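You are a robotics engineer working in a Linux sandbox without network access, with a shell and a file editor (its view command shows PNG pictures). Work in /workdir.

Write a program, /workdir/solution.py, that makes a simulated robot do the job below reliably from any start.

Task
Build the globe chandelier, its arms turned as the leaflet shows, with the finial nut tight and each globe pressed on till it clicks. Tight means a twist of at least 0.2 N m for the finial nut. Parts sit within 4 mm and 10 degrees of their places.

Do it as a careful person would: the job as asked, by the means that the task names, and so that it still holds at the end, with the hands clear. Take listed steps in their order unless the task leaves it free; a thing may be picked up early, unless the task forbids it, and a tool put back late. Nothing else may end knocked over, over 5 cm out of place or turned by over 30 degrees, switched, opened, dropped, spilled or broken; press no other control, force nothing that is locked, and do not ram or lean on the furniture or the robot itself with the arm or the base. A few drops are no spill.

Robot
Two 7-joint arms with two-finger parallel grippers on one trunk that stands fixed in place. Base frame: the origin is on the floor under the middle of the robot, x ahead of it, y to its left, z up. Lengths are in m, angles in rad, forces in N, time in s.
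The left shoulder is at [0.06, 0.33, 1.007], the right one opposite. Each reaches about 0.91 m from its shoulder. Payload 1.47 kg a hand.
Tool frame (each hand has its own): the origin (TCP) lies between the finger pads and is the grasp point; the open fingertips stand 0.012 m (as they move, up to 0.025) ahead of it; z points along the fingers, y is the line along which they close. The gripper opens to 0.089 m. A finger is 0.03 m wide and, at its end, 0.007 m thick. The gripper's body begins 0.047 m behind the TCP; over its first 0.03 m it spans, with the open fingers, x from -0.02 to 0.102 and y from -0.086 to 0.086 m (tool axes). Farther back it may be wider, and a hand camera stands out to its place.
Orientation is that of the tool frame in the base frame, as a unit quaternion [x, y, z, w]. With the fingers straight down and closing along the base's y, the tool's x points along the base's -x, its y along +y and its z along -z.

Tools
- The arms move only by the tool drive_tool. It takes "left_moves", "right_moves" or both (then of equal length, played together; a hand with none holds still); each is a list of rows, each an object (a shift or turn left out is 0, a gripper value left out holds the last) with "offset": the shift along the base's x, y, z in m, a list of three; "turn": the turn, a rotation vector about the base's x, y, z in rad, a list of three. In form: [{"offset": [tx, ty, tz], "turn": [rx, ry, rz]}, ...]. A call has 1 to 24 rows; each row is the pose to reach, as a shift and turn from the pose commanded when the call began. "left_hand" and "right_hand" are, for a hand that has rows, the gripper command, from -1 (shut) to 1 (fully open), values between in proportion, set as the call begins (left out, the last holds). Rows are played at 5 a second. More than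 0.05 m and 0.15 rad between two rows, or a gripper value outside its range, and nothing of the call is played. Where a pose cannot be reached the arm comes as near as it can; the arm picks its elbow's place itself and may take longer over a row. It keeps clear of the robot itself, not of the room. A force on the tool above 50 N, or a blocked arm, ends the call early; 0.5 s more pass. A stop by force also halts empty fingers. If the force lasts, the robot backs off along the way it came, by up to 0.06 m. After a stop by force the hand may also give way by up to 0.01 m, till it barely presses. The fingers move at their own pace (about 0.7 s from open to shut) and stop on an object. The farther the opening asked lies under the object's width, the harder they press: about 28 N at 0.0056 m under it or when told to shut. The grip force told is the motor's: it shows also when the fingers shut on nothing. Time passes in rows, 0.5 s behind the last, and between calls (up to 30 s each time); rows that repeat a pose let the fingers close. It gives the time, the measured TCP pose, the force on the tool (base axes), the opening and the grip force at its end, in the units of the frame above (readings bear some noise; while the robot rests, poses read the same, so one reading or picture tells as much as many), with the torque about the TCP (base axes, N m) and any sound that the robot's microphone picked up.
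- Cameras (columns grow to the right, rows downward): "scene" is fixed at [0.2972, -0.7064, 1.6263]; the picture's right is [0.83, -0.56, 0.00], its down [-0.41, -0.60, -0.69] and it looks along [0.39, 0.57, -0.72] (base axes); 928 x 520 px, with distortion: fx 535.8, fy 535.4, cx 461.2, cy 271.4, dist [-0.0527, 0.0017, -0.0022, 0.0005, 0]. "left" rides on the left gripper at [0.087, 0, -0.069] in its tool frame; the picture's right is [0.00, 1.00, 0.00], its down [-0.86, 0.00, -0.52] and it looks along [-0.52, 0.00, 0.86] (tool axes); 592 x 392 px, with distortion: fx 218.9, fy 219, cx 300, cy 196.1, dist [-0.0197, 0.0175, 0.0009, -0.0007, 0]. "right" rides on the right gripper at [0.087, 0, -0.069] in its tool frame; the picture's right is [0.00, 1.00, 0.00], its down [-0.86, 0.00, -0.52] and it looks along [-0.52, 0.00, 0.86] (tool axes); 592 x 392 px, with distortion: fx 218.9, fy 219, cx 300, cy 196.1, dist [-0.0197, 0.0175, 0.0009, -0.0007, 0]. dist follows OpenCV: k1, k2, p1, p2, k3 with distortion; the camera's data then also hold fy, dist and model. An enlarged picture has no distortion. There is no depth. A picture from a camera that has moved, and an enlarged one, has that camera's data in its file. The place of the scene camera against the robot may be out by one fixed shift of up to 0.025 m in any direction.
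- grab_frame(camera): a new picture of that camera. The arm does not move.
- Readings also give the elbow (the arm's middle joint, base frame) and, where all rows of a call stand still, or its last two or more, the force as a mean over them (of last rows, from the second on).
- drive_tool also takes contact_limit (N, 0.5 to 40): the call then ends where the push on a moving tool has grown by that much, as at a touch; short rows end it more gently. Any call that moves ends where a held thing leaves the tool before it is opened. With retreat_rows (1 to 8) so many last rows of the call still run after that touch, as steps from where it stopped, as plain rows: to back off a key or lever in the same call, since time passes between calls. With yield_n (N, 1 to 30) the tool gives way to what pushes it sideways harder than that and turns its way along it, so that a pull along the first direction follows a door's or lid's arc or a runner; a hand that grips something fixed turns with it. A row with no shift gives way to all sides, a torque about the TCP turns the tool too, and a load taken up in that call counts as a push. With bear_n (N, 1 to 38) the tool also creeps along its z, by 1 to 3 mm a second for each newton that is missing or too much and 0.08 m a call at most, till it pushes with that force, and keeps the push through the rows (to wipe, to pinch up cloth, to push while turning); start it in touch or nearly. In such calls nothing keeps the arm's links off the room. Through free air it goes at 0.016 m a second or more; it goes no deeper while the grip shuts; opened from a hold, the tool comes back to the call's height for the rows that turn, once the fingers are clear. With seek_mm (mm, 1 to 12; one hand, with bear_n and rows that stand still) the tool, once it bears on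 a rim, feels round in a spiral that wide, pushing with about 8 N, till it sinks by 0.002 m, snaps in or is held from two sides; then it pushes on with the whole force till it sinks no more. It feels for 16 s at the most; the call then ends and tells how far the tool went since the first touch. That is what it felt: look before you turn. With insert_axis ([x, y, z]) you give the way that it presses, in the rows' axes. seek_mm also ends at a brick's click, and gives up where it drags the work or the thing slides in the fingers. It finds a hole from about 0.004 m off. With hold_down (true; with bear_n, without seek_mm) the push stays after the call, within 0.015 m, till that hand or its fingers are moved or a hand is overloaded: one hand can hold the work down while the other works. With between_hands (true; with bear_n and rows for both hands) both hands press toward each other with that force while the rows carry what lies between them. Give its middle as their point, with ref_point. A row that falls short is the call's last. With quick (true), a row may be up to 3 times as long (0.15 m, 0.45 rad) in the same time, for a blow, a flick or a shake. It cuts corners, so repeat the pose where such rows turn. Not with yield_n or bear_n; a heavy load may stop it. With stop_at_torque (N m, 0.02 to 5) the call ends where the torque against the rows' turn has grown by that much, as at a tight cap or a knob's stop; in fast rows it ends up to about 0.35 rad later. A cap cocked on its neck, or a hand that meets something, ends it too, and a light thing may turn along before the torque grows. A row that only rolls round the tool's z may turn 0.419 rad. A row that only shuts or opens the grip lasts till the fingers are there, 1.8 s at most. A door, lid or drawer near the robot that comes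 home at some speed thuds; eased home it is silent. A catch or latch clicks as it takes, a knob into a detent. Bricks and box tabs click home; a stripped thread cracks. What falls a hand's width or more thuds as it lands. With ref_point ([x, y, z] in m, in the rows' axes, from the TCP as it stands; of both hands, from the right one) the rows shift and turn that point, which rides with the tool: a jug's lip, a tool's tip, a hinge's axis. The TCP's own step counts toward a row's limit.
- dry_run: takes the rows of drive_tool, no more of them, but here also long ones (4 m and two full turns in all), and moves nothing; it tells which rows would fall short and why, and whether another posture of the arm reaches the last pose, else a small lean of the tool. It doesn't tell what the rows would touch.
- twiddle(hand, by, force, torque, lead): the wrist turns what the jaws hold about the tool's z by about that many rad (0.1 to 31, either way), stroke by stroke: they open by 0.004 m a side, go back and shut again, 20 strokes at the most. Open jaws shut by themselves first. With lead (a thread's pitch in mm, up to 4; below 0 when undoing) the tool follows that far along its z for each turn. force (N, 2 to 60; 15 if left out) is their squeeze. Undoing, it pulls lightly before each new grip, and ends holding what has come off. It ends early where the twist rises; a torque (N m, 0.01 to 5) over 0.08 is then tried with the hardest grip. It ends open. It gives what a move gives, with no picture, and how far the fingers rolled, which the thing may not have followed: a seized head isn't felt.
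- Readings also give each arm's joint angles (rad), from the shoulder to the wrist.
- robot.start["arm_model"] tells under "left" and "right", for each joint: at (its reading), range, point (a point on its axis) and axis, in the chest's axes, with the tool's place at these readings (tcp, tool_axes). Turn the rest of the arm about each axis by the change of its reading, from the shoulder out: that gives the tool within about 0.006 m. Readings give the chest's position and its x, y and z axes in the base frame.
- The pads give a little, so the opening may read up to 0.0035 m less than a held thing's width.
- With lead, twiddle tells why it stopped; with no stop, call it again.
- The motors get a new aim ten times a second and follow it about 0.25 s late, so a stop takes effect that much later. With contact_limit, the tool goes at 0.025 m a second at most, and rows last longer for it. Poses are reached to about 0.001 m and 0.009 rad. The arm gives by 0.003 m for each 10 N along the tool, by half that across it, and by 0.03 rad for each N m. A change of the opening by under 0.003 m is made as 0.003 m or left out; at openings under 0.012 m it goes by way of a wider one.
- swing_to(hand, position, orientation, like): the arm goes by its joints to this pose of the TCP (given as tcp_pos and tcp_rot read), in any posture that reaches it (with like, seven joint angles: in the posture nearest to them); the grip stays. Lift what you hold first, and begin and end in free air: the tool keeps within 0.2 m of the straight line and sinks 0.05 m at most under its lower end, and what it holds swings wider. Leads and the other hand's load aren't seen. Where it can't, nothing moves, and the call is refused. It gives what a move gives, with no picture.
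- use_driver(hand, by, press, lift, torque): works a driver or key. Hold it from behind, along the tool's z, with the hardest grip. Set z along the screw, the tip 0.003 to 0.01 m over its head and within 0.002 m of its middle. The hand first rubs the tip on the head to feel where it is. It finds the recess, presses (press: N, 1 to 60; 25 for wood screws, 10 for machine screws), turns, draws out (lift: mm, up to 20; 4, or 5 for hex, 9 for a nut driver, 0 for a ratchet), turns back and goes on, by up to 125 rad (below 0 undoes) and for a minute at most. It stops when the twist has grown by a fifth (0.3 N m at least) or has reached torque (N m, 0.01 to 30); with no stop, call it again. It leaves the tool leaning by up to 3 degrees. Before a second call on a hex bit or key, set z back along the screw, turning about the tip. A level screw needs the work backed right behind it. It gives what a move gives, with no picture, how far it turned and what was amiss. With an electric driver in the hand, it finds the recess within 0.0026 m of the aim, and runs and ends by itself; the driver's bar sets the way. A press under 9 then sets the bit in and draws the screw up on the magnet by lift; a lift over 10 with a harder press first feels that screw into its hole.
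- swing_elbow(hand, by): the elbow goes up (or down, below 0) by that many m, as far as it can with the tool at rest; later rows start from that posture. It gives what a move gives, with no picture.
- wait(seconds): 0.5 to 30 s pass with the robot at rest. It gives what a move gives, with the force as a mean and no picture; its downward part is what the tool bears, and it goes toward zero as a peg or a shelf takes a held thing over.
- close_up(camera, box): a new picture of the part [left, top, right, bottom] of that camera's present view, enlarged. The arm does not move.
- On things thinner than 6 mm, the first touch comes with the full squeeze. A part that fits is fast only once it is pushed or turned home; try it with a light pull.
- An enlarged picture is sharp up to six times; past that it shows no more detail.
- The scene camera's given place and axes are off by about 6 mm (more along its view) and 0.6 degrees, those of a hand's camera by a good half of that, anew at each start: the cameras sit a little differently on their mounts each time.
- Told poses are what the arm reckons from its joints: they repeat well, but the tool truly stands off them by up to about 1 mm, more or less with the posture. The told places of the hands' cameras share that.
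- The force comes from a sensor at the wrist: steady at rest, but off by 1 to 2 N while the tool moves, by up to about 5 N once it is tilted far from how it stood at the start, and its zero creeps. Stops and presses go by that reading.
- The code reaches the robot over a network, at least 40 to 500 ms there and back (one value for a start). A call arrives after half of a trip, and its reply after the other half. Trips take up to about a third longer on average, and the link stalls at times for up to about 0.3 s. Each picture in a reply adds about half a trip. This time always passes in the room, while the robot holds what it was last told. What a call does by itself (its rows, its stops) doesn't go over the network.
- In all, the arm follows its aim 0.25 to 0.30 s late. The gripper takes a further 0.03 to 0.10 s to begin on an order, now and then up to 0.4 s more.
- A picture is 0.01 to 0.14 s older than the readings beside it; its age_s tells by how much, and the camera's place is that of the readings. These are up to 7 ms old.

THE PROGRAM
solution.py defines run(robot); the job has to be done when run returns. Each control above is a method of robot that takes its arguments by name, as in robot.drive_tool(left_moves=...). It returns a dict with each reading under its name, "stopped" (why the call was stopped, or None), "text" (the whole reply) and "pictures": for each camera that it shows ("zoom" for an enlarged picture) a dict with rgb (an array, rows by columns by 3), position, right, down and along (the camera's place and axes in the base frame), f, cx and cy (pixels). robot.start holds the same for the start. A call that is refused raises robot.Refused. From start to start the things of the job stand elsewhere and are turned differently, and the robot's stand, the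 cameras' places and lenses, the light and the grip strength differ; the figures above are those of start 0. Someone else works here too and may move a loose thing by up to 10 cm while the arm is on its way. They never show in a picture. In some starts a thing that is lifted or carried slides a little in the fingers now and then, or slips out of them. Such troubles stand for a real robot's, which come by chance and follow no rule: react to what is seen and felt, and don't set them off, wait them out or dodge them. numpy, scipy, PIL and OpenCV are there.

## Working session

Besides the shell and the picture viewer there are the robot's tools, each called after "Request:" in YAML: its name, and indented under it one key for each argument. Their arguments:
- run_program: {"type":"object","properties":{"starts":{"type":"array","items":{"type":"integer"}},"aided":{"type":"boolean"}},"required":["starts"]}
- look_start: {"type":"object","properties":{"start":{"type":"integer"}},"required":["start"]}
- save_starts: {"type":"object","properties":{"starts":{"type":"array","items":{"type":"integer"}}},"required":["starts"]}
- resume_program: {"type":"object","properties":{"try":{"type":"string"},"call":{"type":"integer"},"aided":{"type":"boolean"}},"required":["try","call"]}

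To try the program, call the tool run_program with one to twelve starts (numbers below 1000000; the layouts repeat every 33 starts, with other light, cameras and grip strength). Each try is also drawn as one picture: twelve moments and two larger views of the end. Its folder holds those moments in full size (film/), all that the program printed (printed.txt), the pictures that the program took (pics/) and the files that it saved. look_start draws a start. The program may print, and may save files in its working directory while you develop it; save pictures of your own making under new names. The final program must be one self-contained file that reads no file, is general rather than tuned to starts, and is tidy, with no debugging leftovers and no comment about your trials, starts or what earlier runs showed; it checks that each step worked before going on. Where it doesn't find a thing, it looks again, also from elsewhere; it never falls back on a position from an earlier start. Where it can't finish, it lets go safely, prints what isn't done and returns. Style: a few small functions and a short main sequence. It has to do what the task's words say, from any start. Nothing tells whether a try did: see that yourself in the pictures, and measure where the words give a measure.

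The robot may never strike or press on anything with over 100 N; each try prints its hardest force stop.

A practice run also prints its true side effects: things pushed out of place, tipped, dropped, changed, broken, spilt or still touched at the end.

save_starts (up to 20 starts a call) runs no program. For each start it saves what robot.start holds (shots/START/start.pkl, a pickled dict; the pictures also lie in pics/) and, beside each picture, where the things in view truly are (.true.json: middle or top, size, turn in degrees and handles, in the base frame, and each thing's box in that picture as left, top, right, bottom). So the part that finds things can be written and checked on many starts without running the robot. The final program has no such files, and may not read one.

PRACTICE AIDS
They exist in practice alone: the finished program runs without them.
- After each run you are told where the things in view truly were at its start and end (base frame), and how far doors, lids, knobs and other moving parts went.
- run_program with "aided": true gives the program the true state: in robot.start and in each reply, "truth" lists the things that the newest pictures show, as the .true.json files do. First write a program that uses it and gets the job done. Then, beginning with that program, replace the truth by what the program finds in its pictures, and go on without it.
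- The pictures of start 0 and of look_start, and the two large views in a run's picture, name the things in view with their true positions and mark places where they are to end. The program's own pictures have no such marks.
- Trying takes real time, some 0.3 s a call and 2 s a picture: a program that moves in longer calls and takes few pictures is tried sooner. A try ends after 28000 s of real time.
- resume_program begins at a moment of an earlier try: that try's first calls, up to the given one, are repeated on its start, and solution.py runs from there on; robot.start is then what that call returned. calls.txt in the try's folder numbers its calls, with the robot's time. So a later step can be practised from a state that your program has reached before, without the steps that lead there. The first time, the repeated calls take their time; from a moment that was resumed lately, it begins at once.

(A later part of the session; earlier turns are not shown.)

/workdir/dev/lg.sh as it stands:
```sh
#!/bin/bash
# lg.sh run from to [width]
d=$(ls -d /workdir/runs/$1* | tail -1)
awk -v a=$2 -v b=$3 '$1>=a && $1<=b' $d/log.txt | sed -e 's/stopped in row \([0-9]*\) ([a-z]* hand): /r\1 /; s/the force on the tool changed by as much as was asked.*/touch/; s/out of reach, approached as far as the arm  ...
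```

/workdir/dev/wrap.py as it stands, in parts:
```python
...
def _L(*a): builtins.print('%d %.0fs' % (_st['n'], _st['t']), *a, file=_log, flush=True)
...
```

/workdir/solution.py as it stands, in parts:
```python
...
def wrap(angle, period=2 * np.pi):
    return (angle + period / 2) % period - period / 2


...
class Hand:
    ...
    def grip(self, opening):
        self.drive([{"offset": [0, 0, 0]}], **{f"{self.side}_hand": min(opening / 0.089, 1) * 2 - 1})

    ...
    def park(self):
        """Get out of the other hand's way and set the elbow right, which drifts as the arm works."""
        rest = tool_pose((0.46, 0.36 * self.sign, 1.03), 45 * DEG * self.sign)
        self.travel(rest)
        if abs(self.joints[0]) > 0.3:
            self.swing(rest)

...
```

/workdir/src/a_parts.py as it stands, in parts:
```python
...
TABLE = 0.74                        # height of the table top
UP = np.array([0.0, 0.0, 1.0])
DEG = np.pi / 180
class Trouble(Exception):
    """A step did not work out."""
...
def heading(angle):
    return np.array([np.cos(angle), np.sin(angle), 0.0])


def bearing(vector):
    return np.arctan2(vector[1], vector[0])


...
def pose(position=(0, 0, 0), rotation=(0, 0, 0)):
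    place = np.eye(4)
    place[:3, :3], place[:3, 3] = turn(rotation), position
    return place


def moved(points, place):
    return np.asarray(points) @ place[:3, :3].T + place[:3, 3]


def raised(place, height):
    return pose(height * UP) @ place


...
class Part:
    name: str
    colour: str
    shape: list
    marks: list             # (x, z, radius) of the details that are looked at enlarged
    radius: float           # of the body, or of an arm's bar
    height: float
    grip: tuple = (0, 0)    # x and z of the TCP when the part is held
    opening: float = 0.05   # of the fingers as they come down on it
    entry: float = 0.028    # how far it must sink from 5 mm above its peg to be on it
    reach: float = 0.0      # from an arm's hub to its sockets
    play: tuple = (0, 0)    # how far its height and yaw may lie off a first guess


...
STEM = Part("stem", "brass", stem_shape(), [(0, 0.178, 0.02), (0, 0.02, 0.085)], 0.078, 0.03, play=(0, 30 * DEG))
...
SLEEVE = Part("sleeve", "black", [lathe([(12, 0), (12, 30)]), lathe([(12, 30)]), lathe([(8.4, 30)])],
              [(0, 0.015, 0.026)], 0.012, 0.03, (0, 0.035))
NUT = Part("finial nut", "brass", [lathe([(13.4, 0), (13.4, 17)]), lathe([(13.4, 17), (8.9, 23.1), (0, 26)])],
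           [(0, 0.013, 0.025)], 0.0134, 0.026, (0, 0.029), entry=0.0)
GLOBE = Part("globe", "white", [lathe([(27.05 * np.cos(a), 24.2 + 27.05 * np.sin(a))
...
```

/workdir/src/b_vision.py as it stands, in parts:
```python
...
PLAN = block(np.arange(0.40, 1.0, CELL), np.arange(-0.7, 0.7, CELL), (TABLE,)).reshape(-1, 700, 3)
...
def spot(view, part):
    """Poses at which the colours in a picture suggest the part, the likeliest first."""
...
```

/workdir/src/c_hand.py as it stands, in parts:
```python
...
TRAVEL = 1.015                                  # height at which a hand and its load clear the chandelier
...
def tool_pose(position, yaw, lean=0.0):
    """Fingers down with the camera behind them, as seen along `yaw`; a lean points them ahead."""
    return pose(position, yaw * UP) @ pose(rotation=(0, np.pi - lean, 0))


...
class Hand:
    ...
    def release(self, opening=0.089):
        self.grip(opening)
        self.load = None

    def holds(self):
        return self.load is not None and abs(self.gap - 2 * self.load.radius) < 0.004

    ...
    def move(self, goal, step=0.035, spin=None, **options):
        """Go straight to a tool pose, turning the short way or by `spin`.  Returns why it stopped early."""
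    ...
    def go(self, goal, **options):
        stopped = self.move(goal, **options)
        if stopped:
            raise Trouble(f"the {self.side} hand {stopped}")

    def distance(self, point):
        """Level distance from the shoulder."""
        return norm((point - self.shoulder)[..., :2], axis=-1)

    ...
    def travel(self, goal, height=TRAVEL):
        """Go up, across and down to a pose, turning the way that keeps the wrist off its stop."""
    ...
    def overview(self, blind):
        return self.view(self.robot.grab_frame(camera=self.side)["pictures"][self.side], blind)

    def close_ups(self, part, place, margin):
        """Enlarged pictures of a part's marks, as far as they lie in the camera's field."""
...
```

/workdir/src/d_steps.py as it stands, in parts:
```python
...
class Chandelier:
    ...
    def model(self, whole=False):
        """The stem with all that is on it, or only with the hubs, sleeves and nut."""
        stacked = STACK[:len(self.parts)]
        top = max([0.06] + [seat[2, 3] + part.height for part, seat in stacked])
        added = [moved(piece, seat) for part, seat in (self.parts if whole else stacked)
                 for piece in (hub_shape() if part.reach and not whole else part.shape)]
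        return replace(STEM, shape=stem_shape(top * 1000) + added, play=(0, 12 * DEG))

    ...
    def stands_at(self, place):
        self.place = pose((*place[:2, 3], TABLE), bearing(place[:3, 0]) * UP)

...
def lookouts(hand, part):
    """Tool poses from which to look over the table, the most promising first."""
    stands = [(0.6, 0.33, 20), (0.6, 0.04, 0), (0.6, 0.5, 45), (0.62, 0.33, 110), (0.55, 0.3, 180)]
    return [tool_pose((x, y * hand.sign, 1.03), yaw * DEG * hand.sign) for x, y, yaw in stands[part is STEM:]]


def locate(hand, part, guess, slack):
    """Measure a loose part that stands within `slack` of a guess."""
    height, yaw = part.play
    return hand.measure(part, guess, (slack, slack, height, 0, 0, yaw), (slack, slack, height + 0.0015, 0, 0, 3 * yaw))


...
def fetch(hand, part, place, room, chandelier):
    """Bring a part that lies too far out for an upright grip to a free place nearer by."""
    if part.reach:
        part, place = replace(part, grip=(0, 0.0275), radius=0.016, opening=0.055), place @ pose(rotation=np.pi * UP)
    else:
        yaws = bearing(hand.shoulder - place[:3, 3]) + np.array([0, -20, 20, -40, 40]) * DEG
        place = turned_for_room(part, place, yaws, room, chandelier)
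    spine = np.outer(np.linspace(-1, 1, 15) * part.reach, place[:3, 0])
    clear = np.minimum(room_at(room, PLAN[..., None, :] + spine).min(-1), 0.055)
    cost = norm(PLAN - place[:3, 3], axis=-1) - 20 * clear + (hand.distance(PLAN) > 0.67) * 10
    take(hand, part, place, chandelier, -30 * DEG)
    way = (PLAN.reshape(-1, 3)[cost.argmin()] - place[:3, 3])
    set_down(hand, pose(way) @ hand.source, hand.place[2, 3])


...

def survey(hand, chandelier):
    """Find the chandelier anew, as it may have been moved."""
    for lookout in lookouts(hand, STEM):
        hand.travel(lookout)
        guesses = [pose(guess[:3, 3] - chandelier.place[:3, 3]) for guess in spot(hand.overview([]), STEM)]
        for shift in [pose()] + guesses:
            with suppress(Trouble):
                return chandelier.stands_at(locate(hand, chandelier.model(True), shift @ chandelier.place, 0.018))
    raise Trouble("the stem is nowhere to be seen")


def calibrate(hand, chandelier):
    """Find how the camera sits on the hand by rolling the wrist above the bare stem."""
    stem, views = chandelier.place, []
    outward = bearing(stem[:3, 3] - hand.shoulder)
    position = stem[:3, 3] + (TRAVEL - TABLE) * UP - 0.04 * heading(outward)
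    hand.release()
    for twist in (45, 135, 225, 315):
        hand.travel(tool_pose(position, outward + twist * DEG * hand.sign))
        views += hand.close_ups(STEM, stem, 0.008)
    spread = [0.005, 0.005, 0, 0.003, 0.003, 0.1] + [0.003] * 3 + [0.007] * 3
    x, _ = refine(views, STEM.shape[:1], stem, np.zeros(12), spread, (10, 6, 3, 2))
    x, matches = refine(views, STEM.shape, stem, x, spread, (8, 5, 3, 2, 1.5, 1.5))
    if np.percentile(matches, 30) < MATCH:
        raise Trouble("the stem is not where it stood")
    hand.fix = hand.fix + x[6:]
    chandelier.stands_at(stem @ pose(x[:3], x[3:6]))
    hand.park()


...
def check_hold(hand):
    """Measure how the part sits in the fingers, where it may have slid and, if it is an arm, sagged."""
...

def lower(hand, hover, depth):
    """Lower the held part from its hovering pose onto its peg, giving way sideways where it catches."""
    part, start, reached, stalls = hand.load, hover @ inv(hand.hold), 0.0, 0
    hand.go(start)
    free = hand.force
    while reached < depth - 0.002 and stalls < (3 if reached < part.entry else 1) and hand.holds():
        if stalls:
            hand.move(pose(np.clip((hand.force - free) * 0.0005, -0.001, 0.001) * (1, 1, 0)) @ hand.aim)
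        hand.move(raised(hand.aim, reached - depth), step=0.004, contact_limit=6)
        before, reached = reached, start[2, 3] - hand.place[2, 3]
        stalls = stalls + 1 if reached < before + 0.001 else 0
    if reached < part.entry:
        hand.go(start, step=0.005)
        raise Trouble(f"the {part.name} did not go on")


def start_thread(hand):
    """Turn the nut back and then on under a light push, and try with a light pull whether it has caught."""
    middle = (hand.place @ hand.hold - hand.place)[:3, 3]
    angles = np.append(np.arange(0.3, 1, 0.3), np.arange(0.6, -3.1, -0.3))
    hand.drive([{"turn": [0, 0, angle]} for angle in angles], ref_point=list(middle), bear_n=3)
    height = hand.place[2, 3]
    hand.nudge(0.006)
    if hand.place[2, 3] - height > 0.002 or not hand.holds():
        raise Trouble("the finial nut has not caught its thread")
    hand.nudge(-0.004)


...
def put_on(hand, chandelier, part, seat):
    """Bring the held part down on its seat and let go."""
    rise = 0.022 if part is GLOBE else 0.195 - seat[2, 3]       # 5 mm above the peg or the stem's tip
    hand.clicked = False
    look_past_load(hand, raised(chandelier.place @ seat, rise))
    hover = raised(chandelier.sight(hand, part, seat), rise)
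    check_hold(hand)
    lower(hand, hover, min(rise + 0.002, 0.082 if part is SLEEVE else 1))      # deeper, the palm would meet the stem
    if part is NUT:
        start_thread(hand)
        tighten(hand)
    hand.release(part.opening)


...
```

```bash
cd /workdir && for s in 3 12 15 17 18 19 34 39 47; do echo "== $s"; grep -E " lower" runs/017_start$s/log.txt | grep -v "^.*REFUSED" | awk '{print}' | sed -e 's/stopped in row \([0-9]*\) ([a-z]* hand): /r\1 /; s/the force on the tool changed by as much as was asked.*/touch/; s/, /,/g; s/  */ /g' | head -24 | cut -c1-150 | awk 'BEGIN{ORS="\n"} {print}' | grep touch | cut -c1-160; done | head -90
```

```text
== 3
89 145s l lower<put_on [0.5616 0.0315 0.8298] y-80 l4.6 F [-0.2,0.6,-2.2] T [0.12,0.08,-0.04] g 0.012 q 0.8 0.5 2.1 STOP r13 touch
90 146s l lower<put_on [0.5621 0.0318 0.8298] y-80 l4.6 F [0.2,0.7,-2.2] T [0.05,0.08,-0.02] g 0.012 q 0.8 0.5 2.1 STOP r1 touch
147 230s l lower<put_on [ 0.5183 -0.0295 0.9436] y-20 l0.2 F [0.9,0.4,-2.7] T [0.03,0.08,-0.1] g 0.012 q 0.4 0.4 -2.7 STOP r6 touch
148 231s l lower<put_on [ 0.5183 -0.0295 0.9434] y-20 l0.2 F [0.9,0.8,-2.6] T [0.02,0.07,-0.1] g 0.012 q 0.4 0.4 -2.7 STOP r3 touch
150 233s l lower<put_on [ 0.5182 -0.0296 0.9432] y-20 l0.3 F [0.0,1.0,-0.9] T [0.03,0.0,-0.05] g 0.012 q 0.4 0.4 -2.7 STOP r2 touch
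152 236s l lower<put_on [ 0.5181 -0.0292 0.9421] y-20 l0.5 F [1.1,0.5,-1.6] T [0.01,-0.05,-0.13] g 0.012 q 0.4 0.4 -2.7 STOP r3 touch
153 237s l lower<put_on [ 0.5183 -0.0292 0.9421] y-20 l0.3 F [0.6,0.6,-2.3] T [-0.01,-0.09,-0.23] g 0.012 q 0.4 0.4 -2.7 STOP r3 touch
155 239s l lower<put_on [ 0.5184 -0.029 0.9418] y-20 l0.4 F [0.5,0.8,-2.0] T [-0.03,-0.08,-0.16] g 0.012 q 0.4 0.4 -2.7 STOP r3 touch
157 242s l lower<put_on [ 0.5187 -0.0286 0.9389] y-20 l0.4 F [1.6,-0.6,-5.2] T [-0.13,-0.1,-0.42] g 0.012 q 0.4 0.4 -2.8 STOP r3 touch
158 244s l lower<put_on [ 0.5185 -0.0289 0.9386] y-20 l0.3 F [-0.1,0.6,-3.4] T [-0.12,-0.12,-0.29] g 0.012 q 0.4 0.4 -2.7 STOP r3 touch
160 246s l lower<put_on [ 0.5181 -0.0288 0.9379] y-20 l0.3 F [0.1,0.3,-3.4] T [-0.03,-0.08,-0.28] g 0.012 q 0.4 0.4 -2.7 STOP r3 touch
162 248s l lower<put_on [ 0.5184 -0.0286 0.9352] y-20 l0.5 F [1.2,-0.4,-5.8] T [-0.06,-0.15,-0.29] g 0.012 q 0.4 0.4 -2.8 STOP r3 touch
163 249s l lower<put_on [ 0.5183 -0.0287 0.9319] y-20 l0.3 F [2.9,-1.9,-8.2] T [-0.02,0.02,-0.28] g 0.012 q 0.4 0.4 -2.7 STOP r4 touch
== 12
86 128s l lower<put_on [0.553 0.0288 0.9069] y-79 l0.3 F [-0.1,1.0,-2.1] T [0.16,0.03,0.02] g 0.0119 q 0.7 0.4 2.3 STOP r16 touch
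87 133s l lower<put_on [0.553 0.0287 0.829 ] y-78 l0.3 F [0.6,1.0,-1.7] T [0.18,0.1,0.03] g 0.0119 q 0.7 0.5 2.2 STOP r21 touch
88 134s l lower<put_on [0.5531 0.0288 0.8289] y-79 l0.3 F [0.1,0.7,-1.6] T [0.1,0.08,0.0] g 0.0119 q 0.7 0.5 2.2 STOP r1 touch
144 217s l lower<put_on [ 0.5124 -0.0296 0.8805] y-19 l1.0 F [1.4,1.4,-1.3] T [0.0,0.07,0.09] g 0.0119 q 0.1 0.5 -2.6 STOP r22 touch
174 267s r lower<put_on [ 0.5687 -0.0477 0.9068] y-80 l0.4 F [0.2,0.1,0.8] T [0.02,-0.01,0.01] g 0.0241 q 0.6 0.4 -1.3 STOP r17 touch
205 310s l lower<put_on [ 0.5365 -0.0769 0.9445] y40 l0.3 F [-2.3,1.0,0.6] T [0.01,0.15,0.12] g 0.0119 q 0.5 0.6 -1.7 STOP r7 touch
206 311s l lower<put_on [ 0.5367 -0.0769 0.9443] y40 l0.4 F [-2.0,0.7,0.3] T [0.01,0.11,0.09] g 0.0119 q 0.5 0.6 -1.7 STOP r3 touch
208 313s l lower<put_on [ 0.5362 -0.0766 0.9293] y40 l0.2 F [-0.7,0.6,0.4] T [-0.07,0.08,0.05] g 0.0119 q 0.5 0.6 -1.7 STOP r5 touch
257 384s r lower<put_on [ 0.5687 -0.0498 0.9579] y-80 l0.1 F [-0.2,0.2,0.3] T [-0.03,-0.01,0.03] g 0.0262 q 0.6 0.4 -1.3 STOP r5 touch
258 385s r lower<put_on [ 0.5688 -0.0498 0.9579] y-80 l0.2 F [0.0,0.1,0.4] T [-0.03,0.02,0.03] g 0.0262 q 0.6 0.4 -1.3 STOP r3 touch
== 15
89 162s l lower<put_on [0.5488 0.0247 0.8284] y-80 l0.4 F [-0.2,-0.3,-1.8] T [0.16,-0.01,-0.01] g 0.012 q 0.5 0.5 2.3 STOP r13 touch
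90 164s l lower<put_on [0.5492 0.0245 0.8286] y-80 l0.2 F [-0.5,-0.1,-0.8] T [0.1,-0.03,-0.02] g 0.012 q 0.5 0.5 2.3 STOP r1 touch
147 269s l lower<put_on [ 0.5054 -0.0343 0.9091] y-20 l0.3 F [-0.2,0.7,-2.1] T [0.04,0.07,0.04] g 0.012 q 0.6 0.4 -2.8 STOP r16 touch
148 272s l lower<put_on [ 0.5052 -0.0342 0.8792] y-20 l0.3 F [0.1,1.0,-1.9] T [0.02,0.07,0.04] g 0.012 q 0.6 0.4 -2.8 STOP r9 touch
149 273s l lower<put_on [ 0.5053 -0.0342 0.8794] y-20 l0.3 F [-0.3,0.4,-1.9] T [0.04,0.07,0.02] g 0.012 q 0.6 0.4 -2.8 STOP r1 touch
177 330s r lower<put_on [ 0.5632 -0.053 0.9064] y-80 l0.3 F [-0.2,0.0,0.2] T [0.01,0.0,0.02] g 0.024 q 0.6 0.4 -1.3 STOP r17 touch
224 405s l lower<put_on [ 0.5307 -0.0816 0.9451] y39 l0.3 F [-1.4,0.1,-0.5] T [0.02,0.0,0.03] g 0.012 q 0.3 0.6 -1.5 STOP r7 touch
225 407s l lower<put_on [ 0.5302 -0.0817 0.9287] y39 l0.3 F [-2.8,-0.2,0.2] T [-0.01,0.05,0.07] g 0.012 q 0.3 0.6 -1.5 STOP r6 touch
254 452s r lower<put_on [ 0.5628 -0.0533 0.9579] y-81 l0.1 F [-0.1,-0.2,0.2] T [0.06,0.07,0.01] g 0.0269 q 0.8 0.4 -1.3 STOP r5 touch
255 454s r lower<put_on [ 0.5628 -0.0533 0.9579] y-81 l0.1 F [0.1,-0.3,0.6] T [0.09,0.08,0.0] g 0.0269 q 0.8 0.4 -1.3 STOP r2 touch
290 699s r lower<put_on [0.5387 0.0955 0.8566] y-81 l0.1 F [-1.2,-0.7,0.7] T [0.1,-0.01,0.01] g 0.0533 q 0.5 0.7 -0.9 STOP r7 touch
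== 17
130 209s l lower<put_on [0.5591 0.0296 0.9487] y-79 l5.8 F [-0.4,0.5,-0.7] T [0.08,0.01,-0.02] g 0.0121 q 0.4 0.3 2.3 STOP r7 touch
131 210s l lower<put_on [0.5596 0.0298 0.9483] y-80 l5.8 F [0.1,0.4,-1.6] T [0.1,0.03,0.0] g 0.0121 q 0.4 0.3 2.3 STOP r3 touch
133 212s l lower<put_on [0.5594 0.0297 0.9471] y-80 l6.0 F [-0.2,0.4,-1.7] T [0.12,0.01,-0.01] g 0.0121 q 0.4 0.3 2.3 STOP r3 touch
134 214s l lower<put_on [0.5596 0.0295 0.9462] y-80 l6.3 F [-0.7,0.4,-0.2] T [0.0,-0.04,-0.01] g 0.0121 q 0.4 0.3 2.2 STOP r3 touch
136 216s l lower<put_on [0.5587 0.0302 0.9445] y-79 l6.0 F [-0.2,0.5,-2.0] T [0.11,0.01,-0.01] g 0.0121 q 0.4 0.3 2.3 STOP r3 touch
137 218s l lower<put_on [0.5595 0.0297 0.9438] y-79 l5.9 F [-0.5,0.4,-0.6] T [0.04,0.0,-0.04] g 0.0121 q 0.4 0.3 2.3 STOP r3 touch
139 220s l lower<put_on [0.559 0.0303 0.9425] y-80 l5.6 F [-0.3,0.4,-1.8] T [0.12,-0.02,0.0] g 0.0121 q 0.4 0.3 2.3 STOP r3 touch
140 221s l lower<put_on [0.5582 0.0307 0.9417] y-80 l5.8 F [-0.7,0.3,-1.2] T [0.11,0.05,-0.06] g 0.0121 q 0.4 0.3 2.3 STOP r2 touch
142 224s l lower<put_on [0.5583 0.0309 0.9418] y-79 l5.6 F [-1.4,0.8,-1.1] T [0.05,0.0,-0.08] g 0.0121 q 0.4 0.3 2.3 STOP r2 touch
144 226s l lower<put_on [0.5579 0.0309 0.9396] y-80 l5.6 F [-2.3,1.2,-1.3] T [0.13,0.02,-0.14] g 0.0121 q 0.4 0.3 2.3 STOP r3 touch
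145 227s l lower<put_on [0.558 0.0308 0.9395] y-80 l6.0 F [-2.6,2.4,0.1] T [0.05,0.05,-0.15] g 0.0121 q 0.4 0.3 2.3 STOP r3 touch
147 230s l lower<put_on [0.5569 0.0308 0.9332] y-79 l5.6 F [0.1,-0.7,-1.1] T [0.08,-0.02,0.06] g 0.0121 q 0.4 0.3 2.3 STOP r3 touch
148 231s l lower<put_on [0.5568 0.0307 0.9331] y-79 l5.6 F [0.0,-0.8,-1.3] T [0.1,0.01,0.04] g 0.0121 q 0.4 0.3 2.3 STOP r3 touch
204 323s l lower<put_on [ 0.5144 -0.0305 0.8796] y-19 l0.3 F [-0.3,0.5,-1.4] T [-0.04,0.07,0.0] g 0.0121 q 0.4 0.5 -2.7 STOP r22 touch
== 18
91 132s l lower<put_on [0.5527 0.0275 0.9464] y-80 l0.2 F [-0.5,1.2,-2.2] T [0.11,0.01,-0.02] g 0.012 q 0.7 0.4 2.2 STOP r7 touch
92 133s l lower<put_on [0.552 0.0274 0.9463] y-80 l0.3 F [-1.4,1.5,-2.2] T [0.17,0.03,-0.07] g 0.012 q 0.7 0.4 2.2 STOP r2 touch
199 291s l lower<put_on [ 0.5075 -0.0303 0.9478] y-20 l4.6 F [-2.2,1.3,-1.6] T [0.06,0.08,0.02] g 0.012 q -0.2 0.6 -2.4 STOP r7 touch
200 292s l lower<put_on [ 0.5076 -0.0303 0.9474] y-20 l5.0 F [-2.1,1.6,-0.7] T [0.01,0.09,0.01] g 0.012 q -0.2 0.6 -2.4 STOP r3 touch
202 298s l lower<put_on [ 0.5067 -0.0295 0.8804] y-20 l4.9 F [-0.3,0.3,0.3] T [0.05,0.02,0.01] g 0.012 q -0.2 0.7 -2.3 STOP r18 touch
233 349s r lower<put_on [ 0.5659 -0.0479 0.906 ] y-80 l0.3 F [-0.1,0.0,0.3] T [-0.01,-0.01,-0.02] g 0.024 q 0.8 0.4 -1.3 STOP r17 touch
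263 392s l lower<put_on [ 0.5323 -0.0784 0.9297] y40 l0.1 F [-0.7,0.4,0.0] T [-0.05,0.08,0.02] g 0.012 q 0.6 0.6 -1.7 STOP r10 touch
264 393s l lower<put_on [ 0.5323 -0.0785 0.9297] y40 l0.1 F [-0.7,0.0,-0.3] T [0.03,0.05,0.03] g 0.012 q 0.6 0.6 -1.7 STOP r1 touch
290 428s r lower<put_on [ 0.566 -0.0497 0.9578] y-80 l0.1 F [-0.4,-0.5,0.5] T [-0.01,-0.03,-0.03] g 0.0268 q 0.5 0.4 -1.2 STOP r5 touch
291 430s r lower<put_on [ 0.566 -0.0497 0.9577] y-80 l0.1 F [-0.4,-0.4,-0.2] T [-0.01,-0.06,-0.01] g 0.0268 q 0.5 0.4 -1.2 STOP r3 touch
== 19
151 235s l lower<put_on [ 0.5112 -0.0312 0.9447] y-20 l0.4 F [0.4,0.8,-1.9] T [-0.02,0.18,0.02] g 0.012 q 0.1 0.5 -2.6 STOP r7 touch
152 236s l lower<put_on [ 0.5112 -0.0313 0.9448] y-20 l0.4 F [0.2,1.0,-2.0] T [-0.01,0.15,0.03] g 0.012 q 0.1 0.5 -2.6 STOP r3 touch
154 238s l lower<put_on [ 0.5113 -0.0315 0.9446] y-20 l0.4 F [0.3,1.1,-2.1] T [-0.06,0.16,0.02] g 0.012 q 0.1 0.5 -2.6 STOP r3 touch
156 244s l lower<put_on [ 0.5112 -0.0308 0.8782] y-20 l0.3 F [0.7,0.5,-2.3] T [-0.03,0.19,-0.01] g 0.012 q 0.1 0.6 -2.6 STOP r18 touch
157 246s l lower<put_on [ 0.5111 -0.0309 0.8783] y-20 l0.3 F [0.7,0.6,-1.9] T [-0.03,0.18,0.02] g 0.012 q 0.1 0.6 -2.6 STOP r1 touch
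184 284s r lower<put_on [ 0.5683 -0.049 0.9068] y-80 l0.2 F [0.2,-0.4,0.7] T [0.05,0.03,0.0] g 0.0235 q 0.6 0.4 -1.3 STOP r17 touch
185 285s r lower<put_on [ 0.5682 -0.049 0.9068] y-80 l0.2 F [0.1,-0.6,0.3] T [0.09,0.03,0.0] g 0.0235 q 0.6 0.4 -1.3 STOP r2 touch
214 323s l lower<put_on [ 0.5362 -0.0784 0.9457] y40 l0.2 F [-1.7,1.1,-1.8] T [-0.15,0.1,0.05] g 0.012 q 0.5 0.6 -1.6 STOP r7 touch
215 324s l lower<put_on [ 0.5367 -0.0787 0.9463] y40 l0.3 F [-2.0,0.7,-0.7] T [-0.12,0.13,0.04] g 0.012 q 0.5 0.6 -1.6 STOP r3 touch
217 327s l lower<put_on [ 0.5359 -0.0788 0.9299] y40 l0.1 F [-0.1,0.6,-0.2] T [-0.11,0.09,0.0] g 0.012 q 0.5 0.6 -1.6 STOP r6 touch
245 368s r lower<put_on [ 0.5679 -0.0494 0.9587] y-80 l0.2 F [-0.2,-0.4,0.3] T [0.03,0.03,0.01] g 0.0269 q 0.5 0.4 -1.2 STOP r5 touch
== 34
87 169s l lower<put_on [0.5675 0.029 0.9444] y-80 l0.5 F [-0.6,1.0,-1.0] T [0.16,0.03,-0.04] g 0.0118 q 0.5 0.4 2.3 STOP r8 touch
88 170s l lower<put_on [0.5673 0.0288 0.9443] y-80 l0.3 F [-0.7,1.0,-1.3] T [0.19,0.09,-0.07] g 0.0118 q 0.5 0.4 2.3 STOP r3 touch
150 300s l lower<put_on [ 0.5233 -0.0298 0.8792] y-20 l0.4 F [-0.8,0.2,0.1] T [0.09,0.02,0.0] g 0.0118 q 0.5 0.5 -2.8 STOP r1 touch
205 397s l lower<put_on [ 0.5483 -0.0781 0.9293] y40 l0.1 F [-0.6,-0.4,-1.2] T [0.0,0.04,0.0] g 0.0118 q 0.7 0.6 -1.7 STOP r10 touch
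206 399s l lower<put_on [ 0.5483 -0.0782 0.9291] y40 l0.0 F [-1.1,0.2,0.3] T [0.06,0.01,0.04] g 0.0118 q 0.7 0.6 -1.7 STOP r1 touch
232 446s r lower<put_on [ 0.5816 -0.0504 0.9576] y-80 l0.5 F [-0.5,-0.3,0.3] T [0.0,0.01,0.01] g 0.0266 q 0.5 0.4 -1.3 STOP r5 touch
233 447s r lower<put_on [ 0.5816 -0.0504 0.9576] y-80 l0.5 F [-0.7,-0.2,0.3] T [0.0,-0.05,0.0] g 0.0266 q 0.5 0.4 -1.3 STOP r3 touch
269 715s r lower<put_on [0.557 0.098 0.857] y-80 l0.2 F [-0.1,1.8,0.1] T [-0.06,-0.05,0.02] g 0.0533 q 0.5 0.8 -0.9 STOP r2 touch
294 764s r lower<put_on [ 0.6062 -0.1991 0.8567] y100 l0.1 F [-0.8,0.1,0.2] T [-0.06,-0.13,0.02] g 0.0533 q 0.4 0.4 1.6 STOP r7 touch
== 39
85 137s l lower<put_on [0.5614 0.0306 0.8299] y-80 l0.0 F [-0.1,-0.3,-2.3] T [0.21,0.07,-0.03] g 0.0119 q 0.5 0.5 2.3 STOP r13 touch
86 138s l lower<put_on [0.5616 0.0306 0.8298] y-81 l0.0 F [-0.7,-0.3,-1.9] T [0.19,0.08,-0.07] g 0.0119 q 0.5 0.5 2.3 STOP r2 touch
141 222s l lower<put_on [ 0.518 -0.0274 0.8793] y-21 l0.1 F [0.2,-0.2,-1.7] T [0.06,0.13,0.0] g 0.0119 q 0.5 0.5 -2.8 STOP r22 touch
142 223s l lower<put_on [ 0.518 -0.0275 0.8793] y-21 l0.1 F [0.2,-0.1,-1.5] T [0.04,0.12,0.01] g 0.0119 q 0.5 0.5 -2.8 STOP r1 touch
```

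```bash
cd /workdir && cp -r src dev/src_017 && python - <<'EOF'
import re
p='src/d_steps.py'; s=open(p).read()

old=s[s.index('def lower(hand, hover, depth):'):s.index('def start_thread')]
new='''def ease(hand, hover, push):
    """Set the held part level again, as it may have sagged, and give way to a sideways push on it."""
    with suppress(Trouble):
        check_hold(hand)
    foot = (hand.aim @ hand.hold)[:3, 3] + np.clip(push * 0.0005, -0.001, 0.001) * (1, 1, 0)
    hand.move(pose(foot - hover[:3, 3]) @ hover @ inv(hand.hold))


def lower(hand, hover, depth):
    """Lower the held part from its hovering pose onto its peg, easing it where it catches."""
    part, sunk, stalls = hand.load, 0.0, 0
    hand.go(hover @ inv(hand.hold))
    unloaded = hand.force
    while sunk < depth - 0.002 and stalls < (4 if sunk < depth - 0.008 else 1) and hand.holds():
        if stalls:
            ease(hand, hover, hand.force - unloaded)
        before = (hover - hand.place @ hand.hold)[2, 3]
        hand.move(raised(hand.aim, before - depth), step=0.004, contact_limit=6)
        sunk = (hover - hand.place @ hand.hold)[2, 3]
        stalls = stalls + 1 if sunk < before + 0.0015 else 0
    # A part that resists a light pull is on its peg, and a harder pull would lift the chandelier.
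    if sunk < part.entry and not hand.move(raised(hand.aim, sunk), step=0.002, contact_limit=5):
        raise Trouble(f"the {part.name} did not go on")


'''
s=s.replace(old,new)
s=s.replace('''    lower(hand, hover, min(rise + 0.002, 0.082 if part is SLEEVE else 1))      # deeper, the palm would meet the stem
''','''    lower(hand, hover, min(rise + 0.002, part.stroke))
''')

old=s[s.index('def survey(hand, chandelier):'):s.index('    spread = [0.005, 0.005, 0, 0.003')]
new='''def all_round(hand, stem):
    """Four tool poses above the stem that differ by a roll of the wrist alone."""
    outward = bearing(stem[:3, 3] - hand.shoulder)
    position = stem[:3, 3] + (TRAVEL - TABLE) * UP - 0.04 * heading(outward)
    return [tool_pose(position, outward + twist * DEG * hand.sign) for twist in (45, 135, 225, 315)]


def survey(hand, chandelier):
    """Find the chandelier anew, as it may have been moved."""
    hand.release()
    for lookout in all_round(hand, chandelier.place) + lookouts(hand, STEM):
        hand.travel(raised(lookout, 0.015))
        guesses = [pose(guess[:3, 3] - chandelier.place[:3, 3]) for guess in spot(hand.overview([]), STEM)]
        for shift in [pose()] + guesses:
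            with suppress(Trouble):
                return chandelier.stands_at(locate(hand, chandelier.model(True), shift @ chandelier.place, 0.025))
    raise Trouble("the stem is nowhere to be seen")


def calibrate(hand, chandelier):
    """Find how the camera sits on the hand by rolling the wrist above the bare stem."""
    stem, views = chandelier.place, []
    hand.release()
    for lookout in all_round(hand, stem):
        hand.travel(lookout)
        views += hand.close_ups(STEM, stem, 0.008)
'''
s=s.replace(old,new)

s=s.replace('''    cost = norm(PLAN - place[:3, 3], axis=-1) - 20 * clear + (hand.distance(PLAN) > 0.67) * 10
''','''    cramped = np.maximum(0.33 - norm(PLAN - chandelier.place[:3, 3], axis=-1), 0) * bool(part.reach)
    cost = norm(PLAN - place[:3, 3], axis=-1) - 20 * clear + 3 * cramped + 10 * (hand.distance(PLAN) > 0.67)
''')
open(p,'w').write(s)

p='src/a_parts.py'; s=open(p).read()
s=s.replace('''    reach: float = 0.0      # from an arm's hub''','''    stroke: float = 1.0     # how far at the most the hand can take it down from there
    reach: float = 0.0      # from an arm's hub''')
s=s.replace("0.012, 0.03, (0, 0.035))","0.012, 0.03, (0, 0.035), stroke=0.082)")
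s=s.replace("(0, 0.029), entry=0.0)","(0, 0.029), entry=0.0, stroke=0.011)")
open(p,'w').write(s)
EOF
grep -h "lower<put_on" runs/017_start*/log.txt | awk '$3=="r"' | sed -e 's/  */ /g; s/\[ /[/' | awk '{z=$7; gsub("]","",z); if (z>0.95 && z<0.975) print z}' | tr '\n' ' '; echo; dev/lg.sh 017_start47 200 290 170 | grep -E "PRINT|SPOT|FIT find|set_down" | head -30; cat dev/e7.py | head -40
```

```text
0.9693 0.9704 0.965 0.9579 0.9579 0.9561 0.9561 0.9563 0.9562 0.9717 0.9694 0.9651 0.9579 0.9579 0.9564 0.9563 0.9566 0.9565 0.9697 0.9712 0.9702 0.9689 0.9676 0.9606 0.9605 0.9574 0.9572 0.9567 0.9566 0.97 0.9698 0.9647 0.9578 0.9577 0.956 0.956 0.9567 0.9565 0.9705 0.9693 0.9657 0.9587 0.9587 0.9567 0.9567 0.957 0.957 0.9703 0.9713 0.951 0.9646 0.9571 0.9571 0.9576 0.9576 0.9568 0.9567 0.9705 0.9713 0.9643 0.9576 0.9576 0.9566 0.9566 0.9567 0.9568 0.9704 0.9702 0.964 0.957 0.9597 0.9566 0.9566 0.9571 0.9569 0.9686 0.9707 0.9659 0.9578 0.9577 0.9559 0.9558 0.955 0.9547 
205 292s l travel<set_down [0.6938 0.1335 0.8009] y-171 l29.9 F [0.2,0.4,-1.6] T [-0.06,0.05,-0.02] g 0.0332 q 0.4 0.6 1.0 
206 295s l set_down<fetch [0.6943 0.133 0.7736] y-172 l29.9 F [0.6,-0.1,-0.4] T [-0.06,0.04,0.0] g 0.0332 q 0.5 0.7 1.1 STOP r11 touch
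208 297s l set_down<fetch [0.6544 0.1275 0.8432] y-172 l29.9 F [0.2,0.5,0.2] T [-0.06,0.04,-0.03] g 0.0548 q 0.5 0.5 1.1 
213 306s SPOT short arm ['0.704 0.132 6','0.772 0.142 6']
215 306s FIT find short arm [214,215] (0.7003 0.1334 0.7423 y8.0 r0.0 p-0.0) q0.92 d [-3.5 1.8 2.3] truth [0.701,0.135] z0.740 y8 t0
227 326s l travel<set_down [0.694 0.1346 0.8005] y-173 l30.1 F [0.1,0.3,-1.8] T [-0.03,0.03,-0.01] g 0.0332 q 0.4 0.6 1.1 
228 329s l set_down<fetch [0.6948 0.1352 0.7725] y-173 l30.2 F [0.6,0.3,-0.5] T [-0.06,0.06,-0.03] g 0.0332 q 0.4 0.7 1.1 STOP r12 touch
230 332s l set_down<fetch [0.6542 0.1306 0.842 ] y-173 l30.2 F [0.7,0.4,-0.3] T [-0.06,0.07,-0.03] g 0.0548 q 0.4 0.5 1.1 
235 341s SPOT short arm ['0.708 0.134 6','0.776 0.144 6']
237 341s FIT find short arm [236,237] (0.7004 0.1358 0.7421 y8.1 r0.0 p-0.0) q0.88 d [-7.4 2.6 2.1] truth [0.701,0.137] z0.740 y8 t0
249 362s l travel<set_down [0.6952 0.1355 0.8003] y-171 l30.0 F [0.1,0.2,-1.6] T [-0.04,0.02,-0.01] g 0.0332 q 0.3 0.6 1.1 
250 365s l set_down<fetch [0.6953 0.1354 0.7721] y-171 l30.0 F [0.5,0.1,-0.6] T [-0.08,-0.01,-0.03] g 0.0332 q 0.4 0.7 1.2 STOP r12 touch
252 367s l set_down<fetch [0.6556 0.1288 0.8414] y-171 l29.9 F [0.2,0.3,0.2] T [-0.05,0.03,-0.02] g 0.0548 q 0.4 0.5 1.1 
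252 367s PRINT Trying again: the short arm is out of reach.
257 377s SPOT short arm ['0.708 0.134 6','0.774 0.144 6']
259 377s FIT find short arm [258,259] (0.7002 0.1359 0.7422 y8.0 r0.0 p-0.0) q0.88 d [-7.5 2.7 2.2] truth [0.701,0.137] z0.740 y8 t0
271 398s l travel<set_down [0.694 0.1349 0.8027] y-172 l30.1 F [0.3,0.0,-1.3] T [-0.02,0.04,0.0] g 0.0332 q 0.5 0.6 0.9 
272 401s l set_down<fetch [0.6948 0.1355 0.7743] y-172 l30.1 F [0.2,0.5,-0.4] T [-0.1,-0.08,-0.06] g 0.0332 q 0.5 0.7 1.0 STOP r12 touch
274 403s l set_down<fetch [0.6543 0.1293 0.8435] y-172 l30.1 F [-0.3,-0.1,-0.2] T [0.01,-0.05,0.0] g 0.0548 q 0.6 0.5 1.0 
279 412s SPOT short arm ['0.706 0.136 6','0.774 0.144 6']
281 412s FIT find short arm [280,281] (0.7011 0.1362 0.7420 y8.0 r0.0 p-0.0) q0.90 d [-4.9 0.7 2. ] truth [0.702,0.137] z0.740 y8 t0


def run(robot):
    left, right, chandelier = Hand(robot, "left"), Hand(robot, "right"), Chandelier()
    for hand in (right, left):
        hand.park()
    persist(bring_stem, left, chandelier)
    left.park()
    persist(calibrate, right, chandelier)
    hand, part, seat = right, NUT, STACK[-1][1]
    persist(pick_up, right, NUT, chandelier)
    still = [{"offset": [0, 0, 0]}]
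    def roll(by, **o):
        n = int(abs(by) / 0.3) + 1
        ref = (hand.place @ hand.hold)[:3, 3] - hand.place[:3, 3]
        return hand.drive([{"turn": [0, 0, by * (k + 1) / n]} for k in range(n)], ref_point=list(ref), **o)
    def say(what, start):
        _L('EXP', what, ((hand.place - start)[:3, 3] * 1000).round(1), hand.force, hand.gap)
    for k, (r, a) in enumerate([(0, 0), (1, 0), (2, 90), (3, 180), (1.5, 270), (2.5, 45), (0, 0), (4, 135)]):
        rise = 0.015
        look_past_load(hand, raised(chandelier.place @ seat, rise))
        hover = raised(chandelier.sight(hand, part, seat), rise)
        check_hold(hand)
        start = hover @ inv(hand.hold)
        hand.go(pose(r / 1000 * heading(a * DEG)) @ start)
        _L('EXP ---', r, a); say('hover', start)
        hand.move(raised(hand.aim, -0.012), step=0.004, contact_limit=4); say('touch', start)
        if k % 2 == 0 or r > 1.6:
            hand.drive(still * 3, bear_n=8, seek_mm=4); say('seek', start)
        else:
            hand.drive(still * 8, bear_n=5); say('bear', start)
        roll(1.2, bear_n=4); say('back', start)
        roll(-4.5, bear_n=4); say('forward', start)
        hand.nudge(0.003); say('pull3', start)
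        hand.nudge(0.002); say('pull5', start)
        hand.nudge(-0.005); say('rest', start)
        roll(5.0); say('undo', start)
        st = hand.move(raised(hand.aim, 0.015), step=0.004, contact_limit=10); say('lift', start)
        if st or not hand.holds():
            break
```

```bash
cd /workdir && cat > dev/e8.py <<'EOF'


# ---- experiment: errors put into lower, and survey from a wrong place
_lower, _mount, _rng = lower, mount, {}
def lower(hand, hover, depth):
    rng = _rng.setdefault('r', np.random.default_rng(int(hand.lens['f'] * 1000)))
    part = hand.load
    if part.reach and part.name not in _rng:
        _rng[part.name] = 1
        pivot = pose((part.grip[0], 0, 0.006)); sag = rng.choice([-4, -2.5, 2.5, 4]); dx = rng.uniform(-0.0015, 0.0015)
        hand.hold = hand.hold @ pivot @ pose((dx, 0, 0), (0, sag * DEG, 0)) @ inv(pivot)
        off, yaw = 0.0007 * heading(rng.uniform(0, 6.28)), rng.uniform(-2, 2)
        hover = pose(off) @ hover @ pose(rotation=yaw * DEG * UP)
        _L('EXP', part.name, 'sag', sag, 'dx %.1f' % (dx * 1000), 'yaw %.1f' % yaw)
    try: return _lower(hand, hover, depth)
    finally: _L('EXP sunk', part.name, '%.1f of %.1f' % ((hover - hand.place @ hand.hold)[2, 3] * 1000, depth * 1000))
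def mount(hand, chandelier, part, seat):
    _mount(hand, chandelier, part, seat)
    if len(chandelier.parts) in (1, 3, 6, 10):
        rng, true = _rng['r'], chandelier.place
        chandelier.place = pose(rng.uniform(0.03, 0.1) * heading(rng.uniform(-2, 2))) @ true @ pose(rotation=rng.uniform(-6, 6) * DEG * UP)
        n = _st['n']
        try:
            survey(hand, chandelier)
            _L('EXP survey', len(chandelier.parts), 'calls', _st['n'] - n, ((chandelier.place - true)[:2, 3] * 1000).round(1), '%.1f' % (wrap(bearing(chandelier.place[:3, 0]) - bearing(true[:3, 0])) / DEG))
        except Trouble as t:
            _L('EXP survey', len(chandelier.parts), 'FAILED', t)
        chandelier.place = true
        hand.park()
EOF
cat src/*.py dev/e8.py dev/wrap.py > solution.py && python -m py_compile solution.py && echo ok
```

```text
ok
```

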